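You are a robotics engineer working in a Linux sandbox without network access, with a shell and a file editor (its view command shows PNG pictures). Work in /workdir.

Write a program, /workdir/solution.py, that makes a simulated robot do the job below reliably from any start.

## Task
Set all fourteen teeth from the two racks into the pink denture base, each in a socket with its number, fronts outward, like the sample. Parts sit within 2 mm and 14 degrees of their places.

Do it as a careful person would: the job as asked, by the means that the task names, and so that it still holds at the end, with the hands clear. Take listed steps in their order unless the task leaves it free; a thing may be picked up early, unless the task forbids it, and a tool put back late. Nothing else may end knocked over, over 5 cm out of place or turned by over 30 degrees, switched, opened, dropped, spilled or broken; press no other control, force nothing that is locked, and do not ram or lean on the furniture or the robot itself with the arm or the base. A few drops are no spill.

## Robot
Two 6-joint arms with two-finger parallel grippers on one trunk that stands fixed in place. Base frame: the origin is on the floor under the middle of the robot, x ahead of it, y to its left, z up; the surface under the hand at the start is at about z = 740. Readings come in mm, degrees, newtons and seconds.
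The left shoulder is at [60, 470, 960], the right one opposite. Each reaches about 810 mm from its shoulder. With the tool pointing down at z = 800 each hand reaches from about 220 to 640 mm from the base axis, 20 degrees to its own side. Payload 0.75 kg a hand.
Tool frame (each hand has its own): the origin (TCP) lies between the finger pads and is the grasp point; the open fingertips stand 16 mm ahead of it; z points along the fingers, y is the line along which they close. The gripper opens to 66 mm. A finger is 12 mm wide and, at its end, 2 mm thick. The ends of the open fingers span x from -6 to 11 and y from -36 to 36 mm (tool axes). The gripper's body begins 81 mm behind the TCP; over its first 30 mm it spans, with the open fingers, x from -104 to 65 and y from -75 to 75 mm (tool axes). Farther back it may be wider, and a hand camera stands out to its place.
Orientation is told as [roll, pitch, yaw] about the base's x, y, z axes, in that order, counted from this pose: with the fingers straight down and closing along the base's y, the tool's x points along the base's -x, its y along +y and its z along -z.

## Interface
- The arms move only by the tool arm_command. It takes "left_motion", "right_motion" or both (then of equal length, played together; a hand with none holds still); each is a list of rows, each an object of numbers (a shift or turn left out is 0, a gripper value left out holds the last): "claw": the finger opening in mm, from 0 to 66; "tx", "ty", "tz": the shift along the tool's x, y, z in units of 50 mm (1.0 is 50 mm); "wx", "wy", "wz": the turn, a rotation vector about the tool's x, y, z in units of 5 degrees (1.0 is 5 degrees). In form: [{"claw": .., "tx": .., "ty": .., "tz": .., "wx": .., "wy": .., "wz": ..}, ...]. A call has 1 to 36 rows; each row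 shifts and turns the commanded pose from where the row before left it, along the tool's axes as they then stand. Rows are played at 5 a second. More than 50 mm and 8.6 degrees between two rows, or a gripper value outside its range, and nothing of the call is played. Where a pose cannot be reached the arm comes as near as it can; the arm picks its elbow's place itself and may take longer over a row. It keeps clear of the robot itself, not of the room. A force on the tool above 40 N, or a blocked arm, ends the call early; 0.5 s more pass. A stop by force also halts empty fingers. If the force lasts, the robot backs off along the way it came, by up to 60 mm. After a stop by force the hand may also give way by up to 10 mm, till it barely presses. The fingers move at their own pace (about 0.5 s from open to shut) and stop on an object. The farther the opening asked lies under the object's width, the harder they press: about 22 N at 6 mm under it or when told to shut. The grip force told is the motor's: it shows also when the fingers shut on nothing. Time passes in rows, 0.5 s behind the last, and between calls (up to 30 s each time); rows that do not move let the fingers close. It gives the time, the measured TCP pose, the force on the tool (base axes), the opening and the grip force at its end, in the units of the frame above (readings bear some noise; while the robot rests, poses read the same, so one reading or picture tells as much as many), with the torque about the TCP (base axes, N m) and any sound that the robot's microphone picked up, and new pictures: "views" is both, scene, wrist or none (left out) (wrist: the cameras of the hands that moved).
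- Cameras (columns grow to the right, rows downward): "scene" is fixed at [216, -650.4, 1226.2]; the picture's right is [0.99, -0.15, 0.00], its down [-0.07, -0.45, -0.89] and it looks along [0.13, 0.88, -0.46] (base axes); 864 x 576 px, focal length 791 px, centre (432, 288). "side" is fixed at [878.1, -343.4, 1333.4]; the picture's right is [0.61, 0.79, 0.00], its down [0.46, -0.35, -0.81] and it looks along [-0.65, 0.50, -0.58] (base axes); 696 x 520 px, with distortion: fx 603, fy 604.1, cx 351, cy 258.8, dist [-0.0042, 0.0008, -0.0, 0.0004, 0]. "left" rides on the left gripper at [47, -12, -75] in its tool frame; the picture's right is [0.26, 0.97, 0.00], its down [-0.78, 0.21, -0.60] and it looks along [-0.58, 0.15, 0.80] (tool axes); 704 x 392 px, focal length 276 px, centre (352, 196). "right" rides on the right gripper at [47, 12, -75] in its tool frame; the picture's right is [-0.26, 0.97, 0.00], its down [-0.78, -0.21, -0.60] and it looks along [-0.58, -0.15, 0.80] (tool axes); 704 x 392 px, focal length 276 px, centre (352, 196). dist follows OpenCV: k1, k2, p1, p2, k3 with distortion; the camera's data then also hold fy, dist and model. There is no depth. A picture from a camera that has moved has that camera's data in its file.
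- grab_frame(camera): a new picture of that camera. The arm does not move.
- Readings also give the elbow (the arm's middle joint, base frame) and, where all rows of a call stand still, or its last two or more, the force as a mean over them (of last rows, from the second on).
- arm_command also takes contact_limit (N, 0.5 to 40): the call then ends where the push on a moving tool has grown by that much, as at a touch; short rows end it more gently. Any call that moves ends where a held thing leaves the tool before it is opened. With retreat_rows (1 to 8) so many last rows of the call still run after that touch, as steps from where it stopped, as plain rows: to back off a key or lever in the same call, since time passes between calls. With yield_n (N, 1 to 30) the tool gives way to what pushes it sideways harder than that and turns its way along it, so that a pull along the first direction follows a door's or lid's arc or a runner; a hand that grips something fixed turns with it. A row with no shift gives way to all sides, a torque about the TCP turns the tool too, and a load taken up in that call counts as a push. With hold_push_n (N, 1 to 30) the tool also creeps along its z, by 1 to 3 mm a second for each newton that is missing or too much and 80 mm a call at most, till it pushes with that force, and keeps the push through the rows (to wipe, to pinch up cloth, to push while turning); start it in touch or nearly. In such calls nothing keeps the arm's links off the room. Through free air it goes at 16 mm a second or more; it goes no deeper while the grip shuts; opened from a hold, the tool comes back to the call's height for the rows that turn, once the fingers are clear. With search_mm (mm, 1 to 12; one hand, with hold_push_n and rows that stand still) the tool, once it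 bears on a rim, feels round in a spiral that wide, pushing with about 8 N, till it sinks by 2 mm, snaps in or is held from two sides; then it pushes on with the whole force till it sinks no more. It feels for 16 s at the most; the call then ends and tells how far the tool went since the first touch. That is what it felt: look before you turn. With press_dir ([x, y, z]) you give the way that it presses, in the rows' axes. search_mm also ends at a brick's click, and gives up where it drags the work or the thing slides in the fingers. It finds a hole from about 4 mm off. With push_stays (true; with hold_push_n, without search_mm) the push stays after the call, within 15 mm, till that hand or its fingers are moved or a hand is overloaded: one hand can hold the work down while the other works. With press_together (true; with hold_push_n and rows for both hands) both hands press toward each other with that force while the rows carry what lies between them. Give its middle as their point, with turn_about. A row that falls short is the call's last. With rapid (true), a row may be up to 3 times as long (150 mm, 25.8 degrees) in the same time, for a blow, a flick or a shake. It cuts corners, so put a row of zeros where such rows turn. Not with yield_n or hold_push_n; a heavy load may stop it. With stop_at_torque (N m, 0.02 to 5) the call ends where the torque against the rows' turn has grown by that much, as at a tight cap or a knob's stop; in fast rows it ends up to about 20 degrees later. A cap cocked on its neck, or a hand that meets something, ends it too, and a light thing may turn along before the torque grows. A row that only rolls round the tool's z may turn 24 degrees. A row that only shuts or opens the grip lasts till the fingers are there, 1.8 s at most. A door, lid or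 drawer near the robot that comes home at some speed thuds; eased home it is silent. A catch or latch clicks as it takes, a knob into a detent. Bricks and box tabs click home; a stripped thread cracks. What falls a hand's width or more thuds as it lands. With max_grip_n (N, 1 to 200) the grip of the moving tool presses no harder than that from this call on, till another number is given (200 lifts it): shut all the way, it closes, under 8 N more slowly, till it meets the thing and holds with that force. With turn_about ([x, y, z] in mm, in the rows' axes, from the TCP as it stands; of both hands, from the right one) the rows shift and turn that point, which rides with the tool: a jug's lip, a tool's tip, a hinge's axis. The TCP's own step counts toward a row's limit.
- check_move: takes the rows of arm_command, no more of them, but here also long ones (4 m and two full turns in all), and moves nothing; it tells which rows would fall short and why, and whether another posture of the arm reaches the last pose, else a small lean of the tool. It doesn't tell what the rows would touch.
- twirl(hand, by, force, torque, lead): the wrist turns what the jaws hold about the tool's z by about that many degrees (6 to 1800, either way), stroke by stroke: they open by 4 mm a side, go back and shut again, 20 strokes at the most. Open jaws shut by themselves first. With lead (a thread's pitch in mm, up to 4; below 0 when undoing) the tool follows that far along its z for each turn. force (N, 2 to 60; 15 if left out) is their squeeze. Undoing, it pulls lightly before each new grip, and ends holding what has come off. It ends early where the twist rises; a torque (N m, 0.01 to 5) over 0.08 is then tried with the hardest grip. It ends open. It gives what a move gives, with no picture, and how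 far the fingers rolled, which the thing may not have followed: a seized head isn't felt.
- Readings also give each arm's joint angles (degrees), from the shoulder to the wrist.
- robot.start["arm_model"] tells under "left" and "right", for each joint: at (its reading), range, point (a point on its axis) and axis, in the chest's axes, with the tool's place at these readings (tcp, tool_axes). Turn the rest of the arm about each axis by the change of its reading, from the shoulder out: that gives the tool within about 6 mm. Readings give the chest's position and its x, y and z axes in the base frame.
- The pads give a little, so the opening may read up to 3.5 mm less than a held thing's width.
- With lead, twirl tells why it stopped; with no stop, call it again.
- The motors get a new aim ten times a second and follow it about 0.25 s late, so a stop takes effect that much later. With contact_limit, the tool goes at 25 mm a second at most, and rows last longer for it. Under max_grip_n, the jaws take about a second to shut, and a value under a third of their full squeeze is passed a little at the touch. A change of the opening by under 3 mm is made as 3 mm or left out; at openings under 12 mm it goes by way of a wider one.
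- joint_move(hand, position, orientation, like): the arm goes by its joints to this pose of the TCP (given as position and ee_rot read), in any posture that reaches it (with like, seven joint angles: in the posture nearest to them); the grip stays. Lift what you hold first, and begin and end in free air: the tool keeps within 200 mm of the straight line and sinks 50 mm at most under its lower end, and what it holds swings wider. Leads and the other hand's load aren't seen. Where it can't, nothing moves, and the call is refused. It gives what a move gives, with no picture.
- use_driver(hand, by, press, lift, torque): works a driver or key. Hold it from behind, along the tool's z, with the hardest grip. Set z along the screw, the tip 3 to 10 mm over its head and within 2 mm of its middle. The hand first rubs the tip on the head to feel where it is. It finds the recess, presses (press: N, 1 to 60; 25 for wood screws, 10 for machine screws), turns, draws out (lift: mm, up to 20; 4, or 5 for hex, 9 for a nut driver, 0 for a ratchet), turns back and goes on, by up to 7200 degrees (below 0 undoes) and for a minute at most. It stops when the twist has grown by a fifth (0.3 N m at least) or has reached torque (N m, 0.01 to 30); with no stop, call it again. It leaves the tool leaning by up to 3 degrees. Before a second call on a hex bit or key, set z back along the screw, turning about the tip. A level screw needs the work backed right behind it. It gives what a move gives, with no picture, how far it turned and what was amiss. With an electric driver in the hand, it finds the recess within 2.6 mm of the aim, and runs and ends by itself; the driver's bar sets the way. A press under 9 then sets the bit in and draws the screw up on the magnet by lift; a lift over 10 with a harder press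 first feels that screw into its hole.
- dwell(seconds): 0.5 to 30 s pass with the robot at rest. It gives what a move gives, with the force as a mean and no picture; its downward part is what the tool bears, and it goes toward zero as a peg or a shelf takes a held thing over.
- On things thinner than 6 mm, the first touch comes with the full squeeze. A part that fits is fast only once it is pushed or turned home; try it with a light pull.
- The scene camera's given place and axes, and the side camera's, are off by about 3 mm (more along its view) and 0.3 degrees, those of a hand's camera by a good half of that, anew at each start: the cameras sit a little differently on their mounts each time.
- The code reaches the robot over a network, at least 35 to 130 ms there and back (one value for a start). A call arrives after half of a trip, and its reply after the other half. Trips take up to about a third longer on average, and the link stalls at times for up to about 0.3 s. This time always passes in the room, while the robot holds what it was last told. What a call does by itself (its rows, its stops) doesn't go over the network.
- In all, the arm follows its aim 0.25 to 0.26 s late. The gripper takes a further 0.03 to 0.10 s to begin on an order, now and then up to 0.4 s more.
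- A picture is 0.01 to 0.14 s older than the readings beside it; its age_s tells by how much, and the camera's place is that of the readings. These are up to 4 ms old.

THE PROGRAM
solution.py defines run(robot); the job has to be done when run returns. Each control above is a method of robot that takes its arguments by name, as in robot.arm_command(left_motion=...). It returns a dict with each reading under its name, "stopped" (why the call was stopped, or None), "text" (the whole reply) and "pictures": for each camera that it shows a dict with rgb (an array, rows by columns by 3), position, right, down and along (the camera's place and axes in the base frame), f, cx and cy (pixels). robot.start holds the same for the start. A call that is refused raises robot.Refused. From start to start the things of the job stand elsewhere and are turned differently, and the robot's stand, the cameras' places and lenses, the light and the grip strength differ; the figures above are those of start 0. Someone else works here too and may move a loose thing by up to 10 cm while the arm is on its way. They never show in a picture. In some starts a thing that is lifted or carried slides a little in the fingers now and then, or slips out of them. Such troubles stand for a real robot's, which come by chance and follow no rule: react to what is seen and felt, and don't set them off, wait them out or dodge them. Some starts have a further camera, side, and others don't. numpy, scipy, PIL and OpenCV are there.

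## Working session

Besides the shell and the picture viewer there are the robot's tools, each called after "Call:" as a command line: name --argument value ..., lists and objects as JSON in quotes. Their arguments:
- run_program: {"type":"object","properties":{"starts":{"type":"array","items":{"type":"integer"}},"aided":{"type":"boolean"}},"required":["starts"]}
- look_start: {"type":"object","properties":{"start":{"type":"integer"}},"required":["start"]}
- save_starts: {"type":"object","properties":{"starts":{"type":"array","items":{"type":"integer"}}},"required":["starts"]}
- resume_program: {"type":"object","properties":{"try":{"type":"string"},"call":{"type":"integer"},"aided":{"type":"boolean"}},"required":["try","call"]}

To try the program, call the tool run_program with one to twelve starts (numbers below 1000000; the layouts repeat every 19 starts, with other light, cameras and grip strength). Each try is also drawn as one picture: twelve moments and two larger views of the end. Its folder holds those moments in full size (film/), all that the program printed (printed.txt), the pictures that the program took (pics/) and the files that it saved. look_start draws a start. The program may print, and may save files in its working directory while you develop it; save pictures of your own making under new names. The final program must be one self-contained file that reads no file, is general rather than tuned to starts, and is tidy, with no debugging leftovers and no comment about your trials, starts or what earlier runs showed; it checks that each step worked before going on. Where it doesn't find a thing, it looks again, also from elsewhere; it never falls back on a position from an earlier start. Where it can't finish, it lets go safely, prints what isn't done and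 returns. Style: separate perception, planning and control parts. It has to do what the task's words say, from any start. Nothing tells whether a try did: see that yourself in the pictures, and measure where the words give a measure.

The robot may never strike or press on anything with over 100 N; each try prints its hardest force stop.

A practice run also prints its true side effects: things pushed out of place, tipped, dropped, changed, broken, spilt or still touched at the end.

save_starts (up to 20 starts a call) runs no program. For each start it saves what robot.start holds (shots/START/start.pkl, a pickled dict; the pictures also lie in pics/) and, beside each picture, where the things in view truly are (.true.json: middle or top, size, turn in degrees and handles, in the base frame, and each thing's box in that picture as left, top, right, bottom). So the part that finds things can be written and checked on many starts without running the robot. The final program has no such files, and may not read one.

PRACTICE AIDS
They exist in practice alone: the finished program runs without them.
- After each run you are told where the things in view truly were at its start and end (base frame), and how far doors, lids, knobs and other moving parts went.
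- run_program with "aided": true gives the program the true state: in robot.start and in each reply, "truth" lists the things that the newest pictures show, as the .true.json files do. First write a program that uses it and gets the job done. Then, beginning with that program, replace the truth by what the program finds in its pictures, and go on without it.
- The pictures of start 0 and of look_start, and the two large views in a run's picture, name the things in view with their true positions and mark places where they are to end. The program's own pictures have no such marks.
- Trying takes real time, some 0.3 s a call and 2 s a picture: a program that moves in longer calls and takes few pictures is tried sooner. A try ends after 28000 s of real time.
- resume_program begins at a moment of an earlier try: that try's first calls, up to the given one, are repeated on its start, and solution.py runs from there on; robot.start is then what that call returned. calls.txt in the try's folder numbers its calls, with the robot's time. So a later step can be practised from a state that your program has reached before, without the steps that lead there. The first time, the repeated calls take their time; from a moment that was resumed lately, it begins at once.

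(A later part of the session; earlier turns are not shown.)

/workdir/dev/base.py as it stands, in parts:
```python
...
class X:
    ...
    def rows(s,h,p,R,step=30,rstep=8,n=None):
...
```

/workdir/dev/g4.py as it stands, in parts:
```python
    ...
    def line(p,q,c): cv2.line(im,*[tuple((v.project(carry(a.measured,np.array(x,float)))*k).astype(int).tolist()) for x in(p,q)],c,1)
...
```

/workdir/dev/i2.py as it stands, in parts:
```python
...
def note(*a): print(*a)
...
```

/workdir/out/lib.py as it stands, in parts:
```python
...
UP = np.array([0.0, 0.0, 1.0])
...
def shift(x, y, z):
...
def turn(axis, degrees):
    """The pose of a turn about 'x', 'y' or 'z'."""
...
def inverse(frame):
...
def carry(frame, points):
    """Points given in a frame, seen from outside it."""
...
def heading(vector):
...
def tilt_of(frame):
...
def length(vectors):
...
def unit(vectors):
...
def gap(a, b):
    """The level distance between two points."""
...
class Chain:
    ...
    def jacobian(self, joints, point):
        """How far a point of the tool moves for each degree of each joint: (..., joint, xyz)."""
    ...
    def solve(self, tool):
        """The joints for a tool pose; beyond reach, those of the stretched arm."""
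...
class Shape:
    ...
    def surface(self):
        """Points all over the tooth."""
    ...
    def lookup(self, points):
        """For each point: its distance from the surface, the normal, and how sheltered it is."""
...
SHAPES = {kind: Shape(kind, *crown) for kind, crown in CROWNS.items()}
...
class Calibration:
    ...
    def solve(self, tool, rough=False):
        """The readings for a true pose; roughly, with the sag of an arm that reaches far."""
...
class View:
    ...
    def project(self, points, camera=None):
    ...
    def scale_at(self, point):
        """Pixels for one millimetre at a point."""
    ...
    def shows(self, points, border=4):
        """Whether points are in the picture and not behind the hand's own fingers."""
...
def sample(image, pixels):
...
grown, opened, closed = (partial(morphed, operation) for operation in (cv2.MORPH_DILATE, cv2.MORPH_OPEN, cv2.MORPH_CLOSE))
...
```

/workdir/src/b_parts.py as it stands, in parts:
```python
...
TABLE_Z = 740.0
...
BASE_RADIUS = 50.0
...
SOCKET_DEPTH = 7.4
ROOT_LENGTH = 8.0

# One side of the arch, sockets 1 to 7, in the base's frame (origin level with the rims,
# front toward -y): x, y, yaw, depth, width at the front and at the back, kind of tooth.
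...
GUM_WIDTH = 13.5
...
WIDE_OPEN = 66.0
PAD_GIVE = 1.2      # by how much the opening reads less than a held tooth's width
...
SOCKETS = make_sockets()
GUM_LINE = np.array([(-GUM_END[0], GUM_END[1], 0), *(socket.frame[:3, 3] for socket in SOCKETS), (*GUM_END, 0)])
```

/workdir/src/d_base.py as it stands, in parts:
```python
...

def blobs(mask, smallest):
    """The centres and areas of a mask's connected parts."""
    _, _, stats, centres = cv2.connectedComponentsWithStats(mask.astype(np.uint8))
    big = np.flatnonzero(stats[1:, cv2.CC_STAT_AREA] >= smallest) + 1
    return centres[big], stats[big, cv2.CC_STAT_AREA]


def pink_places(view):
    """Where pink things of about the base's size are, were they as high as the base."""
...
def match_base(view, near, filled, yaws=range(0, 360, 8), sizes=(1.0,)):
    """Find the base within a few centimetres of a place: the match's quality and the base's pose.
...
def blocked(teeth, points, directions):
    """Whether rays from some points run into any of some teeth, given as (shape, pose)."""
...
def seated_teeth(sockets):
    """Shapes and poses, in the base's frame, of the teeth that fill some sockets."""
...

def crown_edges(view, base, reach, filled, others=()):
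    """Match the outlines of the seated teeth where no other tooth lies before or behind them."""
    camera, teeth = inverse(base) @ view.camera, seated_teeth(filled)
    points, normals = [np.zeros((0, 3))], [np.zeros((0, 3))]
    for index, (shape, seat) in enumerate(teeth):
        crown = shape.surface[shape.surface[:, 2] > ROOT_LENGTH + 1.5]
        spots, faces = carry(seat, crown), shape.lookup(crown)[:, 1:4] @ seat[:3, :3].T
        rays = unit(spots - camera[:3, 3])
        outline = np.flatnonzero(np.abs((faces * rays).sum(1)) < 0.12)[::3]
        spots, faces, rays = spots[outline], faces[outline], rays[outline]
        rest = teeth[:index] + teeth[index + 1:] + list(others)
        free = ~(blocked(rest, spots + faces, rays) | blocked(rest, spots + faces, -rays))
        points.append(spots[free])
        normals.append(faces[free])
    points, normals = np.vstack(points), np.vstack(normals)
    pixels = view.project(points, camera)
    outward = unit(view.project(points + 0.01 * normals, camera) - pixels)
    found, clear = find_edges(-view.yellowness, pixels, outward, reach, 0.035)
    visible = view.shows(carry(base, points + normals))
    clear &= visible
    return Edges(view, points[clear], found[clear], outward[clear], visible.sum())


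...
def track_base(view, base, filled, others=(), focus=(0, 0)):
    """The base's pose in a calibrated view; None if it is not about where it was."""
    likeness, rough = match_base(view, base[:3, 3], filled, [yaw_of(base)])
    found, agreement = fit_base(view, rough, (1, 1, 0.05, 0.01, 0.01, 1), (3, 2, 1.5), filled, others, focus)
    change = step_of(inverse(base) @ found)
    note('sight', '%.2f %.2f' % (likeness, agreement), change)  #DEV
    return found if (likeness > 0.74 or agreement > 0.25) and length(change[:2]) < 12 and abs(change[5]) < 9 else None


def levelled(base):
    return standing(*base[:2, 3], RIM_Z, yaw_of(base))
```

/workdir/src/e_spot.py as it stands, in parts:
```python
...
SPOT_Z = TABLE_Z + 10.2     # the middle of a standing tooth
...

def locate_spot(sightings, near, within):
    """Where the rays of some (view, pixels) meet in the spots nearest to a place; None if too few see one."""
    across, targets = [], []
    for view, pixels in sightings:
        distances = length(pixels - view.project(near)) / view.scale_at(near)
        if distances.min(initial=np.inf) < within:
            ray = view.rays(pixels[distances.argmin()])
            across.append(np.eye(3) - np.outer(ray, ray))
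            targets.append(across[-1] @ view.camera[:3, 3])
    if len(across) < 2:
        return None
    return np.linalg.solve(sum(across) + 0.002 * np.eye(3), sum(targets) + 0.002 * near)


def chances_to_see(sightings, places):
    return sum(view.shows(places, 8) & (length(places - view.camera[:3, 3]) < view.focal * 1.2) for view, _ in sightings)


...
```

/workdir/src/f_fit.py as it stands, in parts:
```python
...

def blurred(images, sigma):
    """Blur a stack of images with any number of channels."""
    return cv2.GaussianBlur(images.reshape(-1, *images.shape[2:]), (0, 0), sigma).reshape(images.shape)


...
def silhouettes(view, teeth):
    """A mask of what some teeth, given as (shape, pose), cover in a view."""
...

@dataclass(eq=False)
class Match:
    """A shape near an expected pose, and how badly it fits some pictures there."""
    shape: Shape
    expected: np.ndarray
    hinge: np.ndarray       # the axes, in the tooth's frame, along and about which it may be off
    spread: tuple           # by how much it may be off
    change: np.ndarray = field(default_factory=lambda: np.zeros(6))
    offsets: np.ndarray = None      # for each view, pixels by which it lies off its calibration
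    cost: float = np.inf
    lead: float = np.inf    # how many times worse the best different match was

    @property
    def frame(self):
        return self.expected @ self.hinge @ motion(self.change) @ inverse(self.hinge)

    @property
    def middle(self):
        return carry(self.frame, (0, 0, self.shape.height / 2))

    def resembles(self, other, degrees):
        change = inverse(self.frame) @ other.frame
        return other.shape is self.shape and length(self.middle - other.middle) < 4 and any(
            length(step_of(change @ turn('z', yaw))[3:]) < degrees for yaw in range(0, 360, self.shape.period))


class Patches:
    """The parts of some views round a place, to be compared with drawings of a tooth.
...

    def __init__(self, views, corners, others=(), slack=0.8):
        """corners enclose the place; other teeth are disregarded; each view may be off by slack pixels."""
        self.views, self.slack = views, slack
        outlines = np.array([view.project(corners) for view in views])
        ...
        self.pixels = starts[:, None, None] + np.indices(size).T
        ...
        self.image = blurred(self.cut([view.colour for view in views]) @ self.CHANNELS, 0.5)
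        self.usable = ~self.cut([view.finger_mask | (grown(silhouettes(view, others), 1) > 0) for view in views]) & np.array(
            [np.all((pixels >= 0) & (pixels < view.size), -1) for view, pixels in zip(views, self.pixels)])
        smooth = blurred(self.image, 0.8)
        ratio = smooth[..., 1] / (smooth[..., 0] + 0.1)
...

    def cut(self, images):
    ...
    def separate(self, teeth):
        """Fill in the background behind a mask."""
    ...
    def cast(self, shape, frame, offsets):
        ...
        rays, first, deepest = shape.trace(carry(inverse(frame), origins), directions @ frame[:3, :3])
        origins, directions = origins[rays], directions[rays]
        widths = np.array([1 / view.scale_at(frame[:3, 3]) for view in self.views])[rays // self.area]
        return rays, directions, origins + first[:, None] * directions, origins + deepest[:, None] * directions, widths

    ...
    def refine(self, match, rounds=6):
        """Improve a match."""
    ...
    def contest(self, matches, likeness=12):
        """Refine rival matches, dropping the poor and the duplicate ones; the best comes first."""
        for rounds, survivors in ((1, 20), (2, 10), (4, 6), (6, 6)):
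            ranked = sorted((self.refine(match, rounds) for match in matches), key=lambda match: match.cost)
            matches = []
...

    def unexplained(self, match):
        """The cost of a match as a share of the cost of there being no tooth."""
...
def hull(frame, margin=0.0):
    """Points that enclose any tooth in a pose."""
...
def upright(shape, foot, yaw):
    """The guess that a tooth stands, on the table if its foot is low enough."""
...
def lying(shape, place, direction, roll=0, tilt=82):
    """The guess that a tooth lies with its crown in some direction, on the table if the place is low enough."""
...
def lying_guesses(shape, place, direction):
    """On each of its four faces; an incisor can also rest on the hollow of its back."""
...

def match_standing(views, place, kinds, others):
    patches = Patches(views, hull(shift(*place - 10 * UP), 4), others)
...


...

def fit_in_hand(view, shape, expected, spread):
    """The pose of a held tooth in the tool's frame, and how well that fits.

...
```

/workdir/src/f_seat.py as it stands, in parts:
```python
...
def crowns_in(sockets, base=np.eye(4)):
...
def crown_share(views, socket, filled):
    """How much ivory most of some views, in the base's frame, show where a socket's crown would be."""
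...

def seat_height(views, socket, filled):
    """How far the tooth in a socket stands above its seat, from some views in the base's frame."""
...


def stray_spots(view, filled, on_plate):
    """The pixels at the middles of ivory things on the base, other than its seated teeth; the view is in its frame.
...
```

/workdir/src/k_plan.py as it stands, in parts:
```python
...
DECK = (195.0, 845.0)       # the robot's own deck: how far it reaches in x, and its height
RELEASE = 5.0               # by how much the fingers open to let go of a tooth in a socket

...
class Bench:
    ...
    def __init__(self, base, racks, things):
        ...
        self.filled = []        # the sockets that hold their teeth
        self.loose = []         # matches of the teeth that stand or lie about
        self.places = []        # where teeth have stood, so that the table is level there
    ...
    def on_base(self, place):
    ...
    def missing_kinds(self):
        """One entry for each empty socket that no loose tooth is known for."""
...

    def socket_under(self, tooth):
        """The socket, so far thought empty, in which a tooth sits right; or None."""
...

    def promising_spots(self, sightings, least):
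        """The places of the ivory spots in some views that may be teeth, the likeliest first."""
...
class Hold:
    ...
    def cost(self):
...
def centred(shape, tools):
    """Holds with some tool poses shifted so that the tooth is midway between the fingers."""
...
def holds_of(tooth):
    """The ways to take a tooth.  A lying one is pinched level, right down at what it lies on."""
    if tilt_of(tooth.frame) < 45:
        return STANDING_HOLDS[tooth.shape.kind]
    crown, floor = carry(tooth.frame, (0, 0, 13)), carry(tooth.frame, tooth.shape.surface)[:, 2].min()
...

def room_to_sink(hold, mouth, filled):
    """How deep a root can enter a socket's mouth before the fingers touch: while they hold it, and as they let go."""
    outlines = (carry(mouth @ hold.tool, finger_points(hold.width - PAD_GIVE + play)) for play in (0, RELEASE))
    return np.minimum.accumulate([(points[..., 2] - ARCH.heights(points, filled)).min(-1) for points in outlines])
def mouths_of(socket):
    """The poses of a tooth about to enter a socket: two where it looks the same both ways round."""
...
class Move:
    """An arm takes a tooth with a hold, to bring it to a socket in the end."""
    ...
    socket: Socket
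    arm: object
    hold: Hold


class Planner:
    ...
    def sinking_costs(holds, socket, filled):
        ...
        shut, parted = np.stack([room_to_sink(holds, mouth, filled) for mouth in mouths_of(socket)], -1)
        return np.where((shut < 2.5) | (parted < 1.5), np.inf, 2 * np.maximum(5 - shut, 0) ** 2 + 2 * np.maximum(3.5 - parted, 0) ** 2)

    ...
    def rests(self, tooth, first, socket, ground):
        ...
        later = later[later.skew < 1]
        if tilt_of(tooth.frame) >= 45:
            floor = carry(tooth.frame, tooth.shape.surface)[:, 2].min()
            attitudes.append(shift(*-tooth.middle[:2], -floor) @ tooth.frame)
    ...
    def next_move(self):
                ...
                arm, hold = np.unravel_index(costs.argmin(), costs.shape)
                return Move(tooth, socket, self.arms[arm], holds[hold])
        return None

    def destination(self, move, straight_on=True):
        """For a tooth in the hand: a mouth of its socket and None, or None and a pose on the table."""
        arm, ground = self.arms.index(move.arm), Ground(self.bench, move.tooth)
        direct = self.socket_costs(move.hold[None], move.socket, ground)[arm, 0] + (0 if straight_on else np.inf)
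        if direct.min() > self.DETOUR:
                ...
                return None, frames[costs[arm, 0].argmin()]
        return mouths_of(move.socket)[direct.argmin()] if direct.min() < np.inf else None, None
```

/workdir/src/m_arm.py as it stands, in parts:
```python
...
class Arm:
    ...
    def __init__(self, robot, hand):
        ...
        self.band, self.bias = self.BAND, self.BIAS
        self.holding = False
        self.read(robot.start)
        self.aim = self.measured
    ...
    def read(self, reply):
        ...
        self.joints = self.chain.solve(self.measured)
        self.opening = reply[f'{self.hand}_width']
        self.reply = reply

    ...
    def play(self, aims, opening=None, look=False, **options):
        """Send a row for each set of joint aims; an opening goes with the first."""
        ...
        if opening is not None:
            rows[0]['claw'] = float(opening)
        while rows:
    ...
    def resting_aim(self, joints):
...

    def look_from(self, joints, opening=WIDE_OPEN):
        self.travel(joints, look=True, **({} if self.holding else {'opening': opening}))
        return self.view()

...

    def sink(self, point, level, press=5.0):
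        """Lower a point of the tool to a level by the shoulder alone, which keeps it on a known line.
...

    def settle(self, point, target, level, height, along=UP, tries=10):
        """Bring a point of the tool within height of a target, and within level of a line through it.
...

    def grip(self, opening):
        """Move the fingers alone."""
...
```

```bash
cd /workdir; cp -r src out/src_before_edit; python3 - <<'EOF'
import re
def sub(path, *pairs):
    s=open(path).read()
    for a,b in pairs:
        assert s.count(a)==1,(path,a,s.count(a))
        s=s.replace(a,b)
    open(path,'w').write(s)
def between(path,a,b,new):
    s=open(path).read();i=s.index(a);j=s.index(b,i) if b else len(s);open(path,'w').write(s[:i]+new+s[j:])

# ---- fitting
sub('src/f_fit.py',
('''@dataclass(eq=False)
class Match:''','''@dataclass
class Surroundings:
    """What may hide parts of a tooth: other teeth, as (shape, pose), and the gum of the base."""
    teeth: tuple = ()
    base: np.ndarray = None

    def sunk(self, points, directions):
        """Whether the rays that end at some points have passed through the top of the gum."""
        if self.base is None:
            return np.zeros(len(points), bool)
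        points, directions = carry(inverse(self.base), points), directions @ self.base[:3, :3]
        crossings = points - directions * points[:, 2:] / np.minimum(directions[:, 2:], -0.05)
        return (points[:, 2] < 0) & (gap(crossings[:, None], GUM_LINE).min(1) < GUM_WIDTH / 2)


@dataclass(eq=False)
class Match:'''),
('''    cost: float = np.inf
''','''    cost: float = np.inf
    handicap: float = 1.0   # a factor on the cost, where this kind of tooth is not expected
'''),
('''    def resembles(self, other, degrees):''','''    @property
    def score(self):
        return self.cost * self.handicap

    @property
    def lies(self):
        return tilt_of(self.frame) >= 45

    def resembles(self, other, degrees):'''),
('''corners, others=(), slack=0.8):
        """corners enclose the place; other teeth are disregarded; each view may be off by slack pixels."""
        self.views, self.slack = views, slack''','''corners, surroundings=Surroundings(), slack=0.8):
        """corners enclose the place; other teeth are disregarded; each view may be off by slack pixels."""
        self.views, self.surroundings, self.slack = views, surroundings, slack'''),
('''        self.usable = ~self.cut([view.finger_mask | (grown(silhouettes(view, others), 1) > 0) for view in views]) & np.array(
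            [np.all((pixels >= 0) & (pixels < view.size), -1) for view, pixels in zip(views, self.pixels)])
''','''        hidden = self.cut([view.finger_mask | (grown(silhouettes(view, surroundings.teeth), 1) > 0) for view in views])
        self.usable = ~hidden & [np.all((own >= 0) & (own < view.size), -1) for view, own in zip(views, self.pixels)]
'''),
('''        origins, directions = origins[rays], directions[rays]
        widths =''','''        seen = ~self.surroundings.sunk(origins[rays] + first[:, None] * directions[rays], directions[rays])
        rays, first, deepest = rays[seen], first[seen], deepest[seen]
        origins, directions = origins[rays], directions[rays]
        widths ='''),
('''for match in matches), key=lambda match: match.cost)''','''for match in matches), key=lambda match: match.score)'''))
between('src/f_fit.py','def match_standing','def fit_in_hand','''def match_standing(views, place, handicaps, surroundings):
    patches = Patches(views, hull(shift(*place - 10 * UP), 4), surroundings)
    matches = patches.contest([upright(SHAPES['premolar'], place - (SPOT_Z - TABLE_Z) * UP, 0)])
    if patches.unexplained(matches[0]) < HOPELESS:
        rough = matches[0]
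        patches = Patches(views, hull(rough.frame, 1), surroundings)
        patches.separate(patches.outline([rough]))
        matches = patches.contest([replace(upright(SHAPES[kind], rough.frame[:3, 3], yaw), handicap=handicap)
                                   for kind, handicap in handicaps.items() for yaw in range(0, SHAPES[kind].period, 30)])
    return matches, patches.unexplained(matches[0])


def match_lying(views, place, handicaps, surroundings):
    """The shadow under a lying tooth makes its kind less sure, so handicaps count twice."""
    patches = Patches(views, hull(shift(*place - 8 * UP), 6), surroundings)
    matches = patches.contest([lying(SHAPES['premolar'], place, direction) for direction in range(0, 360, 30)])
    if patches.unexplained(matches[0]) < HOPELESS:
        middle, direction = carry(matches[0].frame, (0, 0, 10)), heading(matches[0].frame[:3, 2])
        matches = patches.contest([replace(guess, handicap=handicap ** 2) for kind, handicap in handicaps.items()
                                   for guess in lying_guesses(SHAPES[kind], middle, direction)])
    return matches, patches.unexplained(matches[0])


def recognise(views, place, handicaps, surroundings):
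    """The likeliest way in which a tooth stands or lies near a place, and how much that leaves unexplained.

    handicaps gives the kinds to try, each with a factor on its cost.
    """
    results = []
    for matcher in (match_standing, match_lying)[::1 if abs(place[2] - SPOT_Z) < 3 else -1]:
        results.append(matcher(views, place, handicaps, surroundings))
        if results[-1][1] < 0.2:
            break
    (best, *others), unexplained = min(results, key=lambda result: result[1])
    lead = min((other.score / best.score for other in others if not other.resembles(best, 35)), default=np.inf)
    return replace(best, lead=lead), unexplained


def look_again(view, tooth, surroundings):
    """A tooth's pose as one view shows it, if it has only shifted a little; and how well that fits."""
    patches = Patches([view], hull(tooth.frame, 3), surroundings, slack=0.01)
    match = Match(tooth.shape, tooth.frame, inverse(tooth.frame) @ shift(*tooth.middle), (2, 2, 0.01, 0, 0, 2))
    for _ in range(2):
        match = patches.refine(match)
        patches.separate(patches.outline([match]))
    return match, patches.unexplained(match)


''')
sub('src/f_fit.py',('''def blurred(images, sigma):''','''HOPELESS = 0.66     # where a rough fit leaves more than this unexplained, there is no tooth


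def blurred(images, sigma):'''))

# ---- spots
between('src/e_spot.py','def locate_spot','def chances_to_see','''def spots_near(sightings, place, within):
    """Of some (view, pixels), the views that show a spot within some millimetres of a place, each with the nearest."""
    distances = [length(pixels - view.project(place)) / view.scale_at(place) for view, pixels in sightings]
    return [(view, pixels[own.argmin()]) for (view, pixels), own in zip(sightings, distances) if own.min(initial=np.inf) < within]


def locate_spot(sightings, near, within):
    """Where the rays of some (view, pixels) meet in the spots nearest to a place; None if too few see one."""
    across, targets = [], []
    for view, pixel in spots_near(sightings, near, within):
        ray = view.rays(pixel)
        across.append(np.eye(3) - np.outer(ray, ray))
        targets.append(across[-1] @ view.camera[:3, 3])
    if len(across) < 2:
        return None
    return np.linalg.solve(sum(across) + 0.002 * np.eye(3), sum(targets) + 0.002 * near)


''')

# ---- seats
between('src/f_seat.py','def seat_height','def stray_spots','''def crown_rise(view, socket, filled):
    """How far above its place a view, in the base's frame, shows the top of a crown; None if it cannot tell."""
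    shape, teeth = SHAPES[socket.kind], seated_teeth(filled)
    spots, faces, rays = crown_outline(shape, socket.seat, view.camera[:3, 3], 12, 0.15)
    top = ((faces * unit(UP - rays * rays[:, 2:])).sum(1) > 0.6) & (rays[:, 2] > -0.9)
    top &= view.shows(spots) & view.shows(spots + 3 * UP)
    top[top] = ~(blocked(teeth, (spots + faces)[top], rays[top]) | blocked(teeth, (spots + faces)[top], -rays[top]))
    if top.sum() < 4:
        return None
    rises = np.arange(-3.5, 6.1, 0.25)
    pixels = view.project(spots[top][:, None] + rises[:, None] * UP)
    red, green, blue = (np.log(sample(layer, pixels) + 0.05).mean(0) for layer in np.moveaxis(view.colour, -1, 0))
    profile = np.stack([green / 4, green - blue, (red - green) / 2], -1)
    return rises[length(ndimage.gaussian_filter1d(profile, 2, axis=0, order=1, mode='nearest')).argmax()]


def seat_votes(views, socket, filled):
    """How strongly some views, in the base's frame, say that a socket's tooth is right down in it."""
    if crown_share(views, socket, filled) < 0.45:
        return -np.inf
    rises = [crown_rise(view, socket, filled) for view in views]
    return sum(1 if -0.5 <= rise <= 2 else -1.5 for rise in rises if rise is not None)


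''')
s=open('src/f_seat.py').read().rstrip('\n')+'\n\n\n';open('src/f_seat.py','w').write(s)
between('src/d_base.py','def crown_edges','        rest = teeth[:index]','''def crown_outline(shape, frame, eye, lowest, margin):
    """The points of a tooth, above some height on it, that an eye sees edge-on; their normals and their rays."""
    crown = shape.surface[shape.surface[:, 2] > lowest]
    spots, faces = carry(frame, crown), shape.lookup(crown)[:, 1:4] @ frame[:3, :3].T
    rays = unit(spots - eye)
    outline = np.abs((faces * rays).sum(1)) < margin
    return spots[outline], faces[outline], rays[outline]


def crown_edges(view, base, reach, filled, others=()):
    """Match the outlines of the seated teeth where no other tooth lies before or behind them."""
    camera, teeth = inverse(base) @ view.camera, seated_teeth(filled)
    points, normals = [np.zeros((0, 3))], [np.zeros((0, 3))]
    for index, (shape, seat) in enumerate(teeth):
        spots, faces, rays = (item[::3] for item in crown_outline(shape, seat, camera[:3, 3], ROOT_LENGTH + 1.5, 0.12))
''')
sub('src/d_base.py',('''def levelled(base):''','''def base_among(views, near, filled):
    """The base's pose as the best of some calibrated views shows it, if it has been moved from a place; or None."""
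    matches = [match_base(view, place, filled) for view in views for place in pink_places(view) if gap(place, near) < 180]
    note('base among', np.array([100 * match[0] for match in matches]))  #DEV
    return max((match for match in matches if match[0] > LIKE_THE_BASE), key=lambda match: match[0], default=(0, None))[1]


def levelled(base):'''),
('''    return found if (likeness > 0.74 or agreement > 0.25) and length(change[:2]) < 12 and abs(change[5]) < 9 else None''',
'''    seen = likeness > LIKE_THE_BASE or agreement > 0.25
    return found if seen and length(change[:2]) < 12 and abs(change[5]) < 9 else None'''),
('''def blobs(mask, smallest):''','''LIKE_THE_BASE = 0.74        # the least correlation between the base and a drawing of it


def blobs(mask, smallest):'''))

# ---- arm
between('src/m_arm.py','    def sink(','    def settle(','''    def sink(self, point, level, press=5.0, further=0.0):
        """Lower a point of the tool to a level by the shoulder alone, which keeps it on a known line.

        It stops short where it bears on something, with its aim press millimetres further down.
        Meeting nothing, it feels its way further down by small steps.
        """
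        shoulder, rate = np.eye(6)[1], -self.chain.jacobian(self.joints, point)[1, 2]
        aim, asked = self.resting_aim(self.joints) + shoulder * self.band, carry(self.tool, point)[2]
        for most in (np.inf, 3, 3, 3, 3, 3):
            height, bears = carry(self.tool, point)[2], self.force[2] > 5.2
            note('  sink', '%.1f %.1f F%.1f' % (height - level, asked - level, self.force[2]))  #DEV
            if height < level - further + 0.7 or height - asked > (press if bears else press + 3):
                break
            step = np.clip(height - level, 1.2, most)
            aim, asked = aim + shoulder * step / rate, asked - step
            self.play([aim] * 2)

''')
between('src/m_arm.py','    def grip(',None,'''    def rest(self, opening=None):
        """Stop pressing on anything; with an opening, move the fingers alone."""
        self.play([self.resting_aim(self.joints)] * 2, opening)

    def grip(self):
        self.rest(0)

    def release(self, by):
        self.rest(self.opening + by)


''')
sub('src/m_arm.py',
('''        self.holding = False
''','''        self.claw = WIDE_OPEN       # the opening last asked for
'''),
('''        self.opening = reply[f'{self.hand}_width']
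''','''        self.opening, self.force = reply[f'{self.hand}_width'], reply[f'{self.hand}_force']
'''),
('''            rows[0]['claw'] = float(opening)''','''            rows[0]['claw'] = self.claw = min(float(opening), WIDE_OPEN)'''),
('''**({} if self.holding else {'opening': opening}))''','''**({'opening': opening} if self.claw else {}))'''),
('''along=UP, tries=10)''','''along=UP, tries=12)'''),
('''    def look_from(self, joints, opening=WIDE_OPEN):
''','''    def look_from(self, joints, opening=WIDE_OPEN):
        """The view from some joint angles; the fingers open unless they hold a tooth."""
'''))

# ---- planning
sub('src/k_plan.py',
('RELEASE = 5.0 ','RELEASE = 4.0 '),
('for play in (0, RELEASE))','for play in (0, RELEASE + 1.5))'),
('2 * np.maximum(3.5 - parted, 0) ** 2)','2 * np.maximum(4.5 - parted, 0) ** 2)'),
('''        self.loose = []         # matches''','''        self.unchecked = {}     # the sockets to be looked at, each with the votes that its tooth needs
        self.loose = []         # matches'''),
('''    if tilt_of(tooth.frame) < 45:
        return STANDING''','''    if not tooth.lies:
        return STANDING'''),
('''        if tilt_of(tooth.frame) >= 45:
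            floor''','''        if tooth.lies:
            floor'''),
('''def room_to_sink(''','''def gripped(shape, tool, opening):
    """The hold that the fingers have shut on; their opening shows if a back tooth is a quarter turn further round."""
    turns = np.array((0, 90) if shape.period == 180 else (0,))
    holds = centred(shape, turn('z', turns) @ tool)
    return holds[np.argmin(np.abs(opening + PAD_GIVE - holds.width) + 0.4 * (turns > 0))]


def room_to_sink('''),
('''    arm: object
    hold: Hold
''','''    arm: object
    hold: Hold
    patience: int       # how often it may be brought there before it is put down to be looked at again
'''),
('''                return Move(tooth, socket, self.arms[arm], holds[hold])''','''                patience = 0 if self.bench.on_base(tooth.middle) else 2 if tooth.lies else 4
                return Move(tooth, socket, self.arms[arm], holds[hold], patience)'''),
('def destination(self, move, straight_on=True):','def destination(self, move):'),
('(0 if straight_on else np.inf)','(0 if move.patience > 0 else np.inf)'),
('''        return mouths_of(move.socket)[direct.argmin()] if direct.min() < np.inf else None, None
''','''        return (mouths_of(move.socket)[direct.argmin()], None) if direct.min() < np.inf else (None, move.tooth.frame)
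'''))
between('src/k_plan.py','    def socket_under','    def promising_spots','''    def handicaps(self, factor=1.15):
        """For recognising a tooth: a factor against each kind of which none is missing."""
        return {kind: 1.0 if kind in self.missing_kinds() else factor for kind in SHAPES}

    def add(self, tooth):
        """Note a tooth that was found: as seated if it is right down in an empty socket, else as loose."""
        crown = carry(inverse(self.base) @ tooth.frame, CROWN)
        for socket in SOCKETS:
            if socket not in self.filled and length(crown - carry(socket.seat, CROWN)) < 1.7 and tilt_of(tooth.frame) < 25:
                self.filled.append(socket)
                return
        self.loose = [other for other in self.loose if length(other.middle - tooth.middle) > 4] + [tooth]
        if tilt_of(tooth.frame) < 10 and not self.on_base(tooth.middle):
            self.places.append(tooth.frame[:3, 3])

    def fill(self, socket):
        """Note that a tooth is let go in a socket: it is to be checked, with its neighbours or at last with all."""
        self.filled.append(socket)
        reach = np.inf if len(self.filled) == len(SOCKETS) else 12
        self.unchecked.update({other: 2 * (other is socket) for other in self.filled
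                               if gap(other.frame[:3, 3], socket.frame[:3, 3]) < reach})

    def surroundings(self, place):
        """The base and the known teeth near a place, but for one right there."""
        teeth = [(tooth.shape, tooth.frame) for tooth in self.loose if 5 < length(tooth.middle - place) < 40]
        if gap(place, self.base[:3, 3]) > 2 * BASE_RADIUS:
            return Surroundings(teeth)
        return Surroundings(teeth + crowns_in(self.filled, self.base), self.base)

''')
sub('src/b_parts.py',('''ROOT_LENGTH = 8.0
''','''ROOT_LENGTH = 8.0
CROWN = np.array([0.0, 0.0, 12.0])      # the middle of a crown, from the tip of its root
'''))
EOF
tail -c 300 src/k_plan.py | cat -A | tail -4; cat dev/j3.py; cat dev/kv.py
```

```text
                return None, frames[costs[arm, 0].argmin()]$
        return (mouths_of(move.socket)[direct.argmin()], None) if direct.min() < np.inf else (None, move.tooth.frame)$
$
$
exec(open('/workdir/dev/kv.py').read())
import re
for run in sys.argv[1:]:
    L,K,ch=keeps(run);T=open(f'/workdir/runs/{run}/out.txt').read();rows=[]
    for k in K:
        if k['tag']=='hover':
            v=k['v'][0]();so=[x for x in SOCKETS if x.name==k['socket']][0];fr=v.tool@k['held'];p=carry(fr,(0,0,SHAPES[so.kind].height/2))
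            t=min([t for t in k['truth'] if t['name'] in SHAPES],key=lambda t:length(t['centre']-p));b=[t for t in k['truth'] if 'base' in t['name']]
            if not b or length(t['centre']-p)>20: continue
            dt=np.array(t['centre'])-p;db=np.array(b[0]['centre'])-k['base'][:3,3];ray=unit((p-v.camera[:3,3])[:2])
            m=re.search(r'sunk \[(.*)\] -> \[(.*)\] room (\S+)',T[T.index('#%d '%k['n']):])
            if not m: continue
            print(run[9:],k['n'],so.name[:3],'tooth dz %.1f base z %.1f'%(dt[2],k['base'][2,3]-RIM_Z),'rel along %.1f across %.1f'%((dt-db)[:2]@ray,(dt-db)[:2]@(ray[::-1]*[-1,1])),'dyaw %.0f'%((t['yaw']-yaw_of(fr)+90)%180-90),'first',m[2].split()[2],m[3])
exec(open('/workdir/dev/lib.py').read())
def keeps(run):
    L=load(run);st=L[0];K=[]
    with open(f'/workdir/runs/{run}/keep.pkl','rb') as f:
        while 1:
            try: K.append(pickle.load(f))
            except EOFError: break
    ch={h:Chain(st['arm_model'][h],np.array(st['chest position'])) for h in('left','right')}
    class LV:
        def __init__(s,d): s.d=d
        def __call__(s):
            d=s.d;c=Calibration(ch[d['hand']],d['cal'][1]);c.values=d['cal'][0];v=View(L[d['n']]['pictures'][d['hand']],c,d['joints'],d['opening']);v.n=d['n'];return v
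    for k in K:
        k['v']=[LV(d) for d in k.get('views',[])]
        if k.get('tooth'): k['m']=Match(**dict(k['tooth'],shape=SHAPES[k['tooth']['shape']]))
    return L,K,ch
def measured(r,h): return pose(Rotation.from_euler('xyz',r[h+'_ee_rot'],degrees=True).as_matrix(),r[h+'_position'])@FINGERS_DOWN
def crop(v,c,w=60,h=60,k=3,text=''):
    im=cv2.getRectSubPix(np.clip(v.colour*190,0,255).astype(np.uint8),(w,h),(float(c[0]),float(c[1])));im=cv2.resize(im,None,fx=k,fy=k,interpolation=cv2.INTER_CUBIC)
    cv2.putText(im,text,(2,10),0,.38,(0,255,0),1);return im
def rgb(im): return np.clip(im@np.linalg.inv(Patches.CHANNELS)*190,0,255).astype(np.uint8)
def picture(P,m,k=3,text=''):
    cast=P.cast(m.shape,m.frame,m.offsets);terms=P.draw(m.shape,m.frame,cast);light,tint,mis,_,_=P.illuminate(terms);t,r=P.layers(terms,light);D=t*tint+r;out=[]
    for i,v in enumerate(P.views):
        a=cv2.resize(rgb(P.image[i]),None,fx=k,fy=k,interpolation=cv2.INTER_CUBIC);b=cv2.resize(rgb(D[i]*P.usable[i][...,None]),None,fx=k,fy=k,interpolation=cv2.INTER_CUBIC)
        c=cv2.resize(terms[i,...,0],None,fx=k,fy=k,interpolation=cv2.INTER_CUBIC)>.5;e=c&~(cv2.erode(c.astype(np.uint8),np.ones((3,3)))>0);o=a.copy();o[e]=(0,255,255)
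        out.append(np.hstack([o,b]))
    im=np.hstack(out);cv2.putText(im,text,(2,10),0,.38,(0,255,0),1);return im
```

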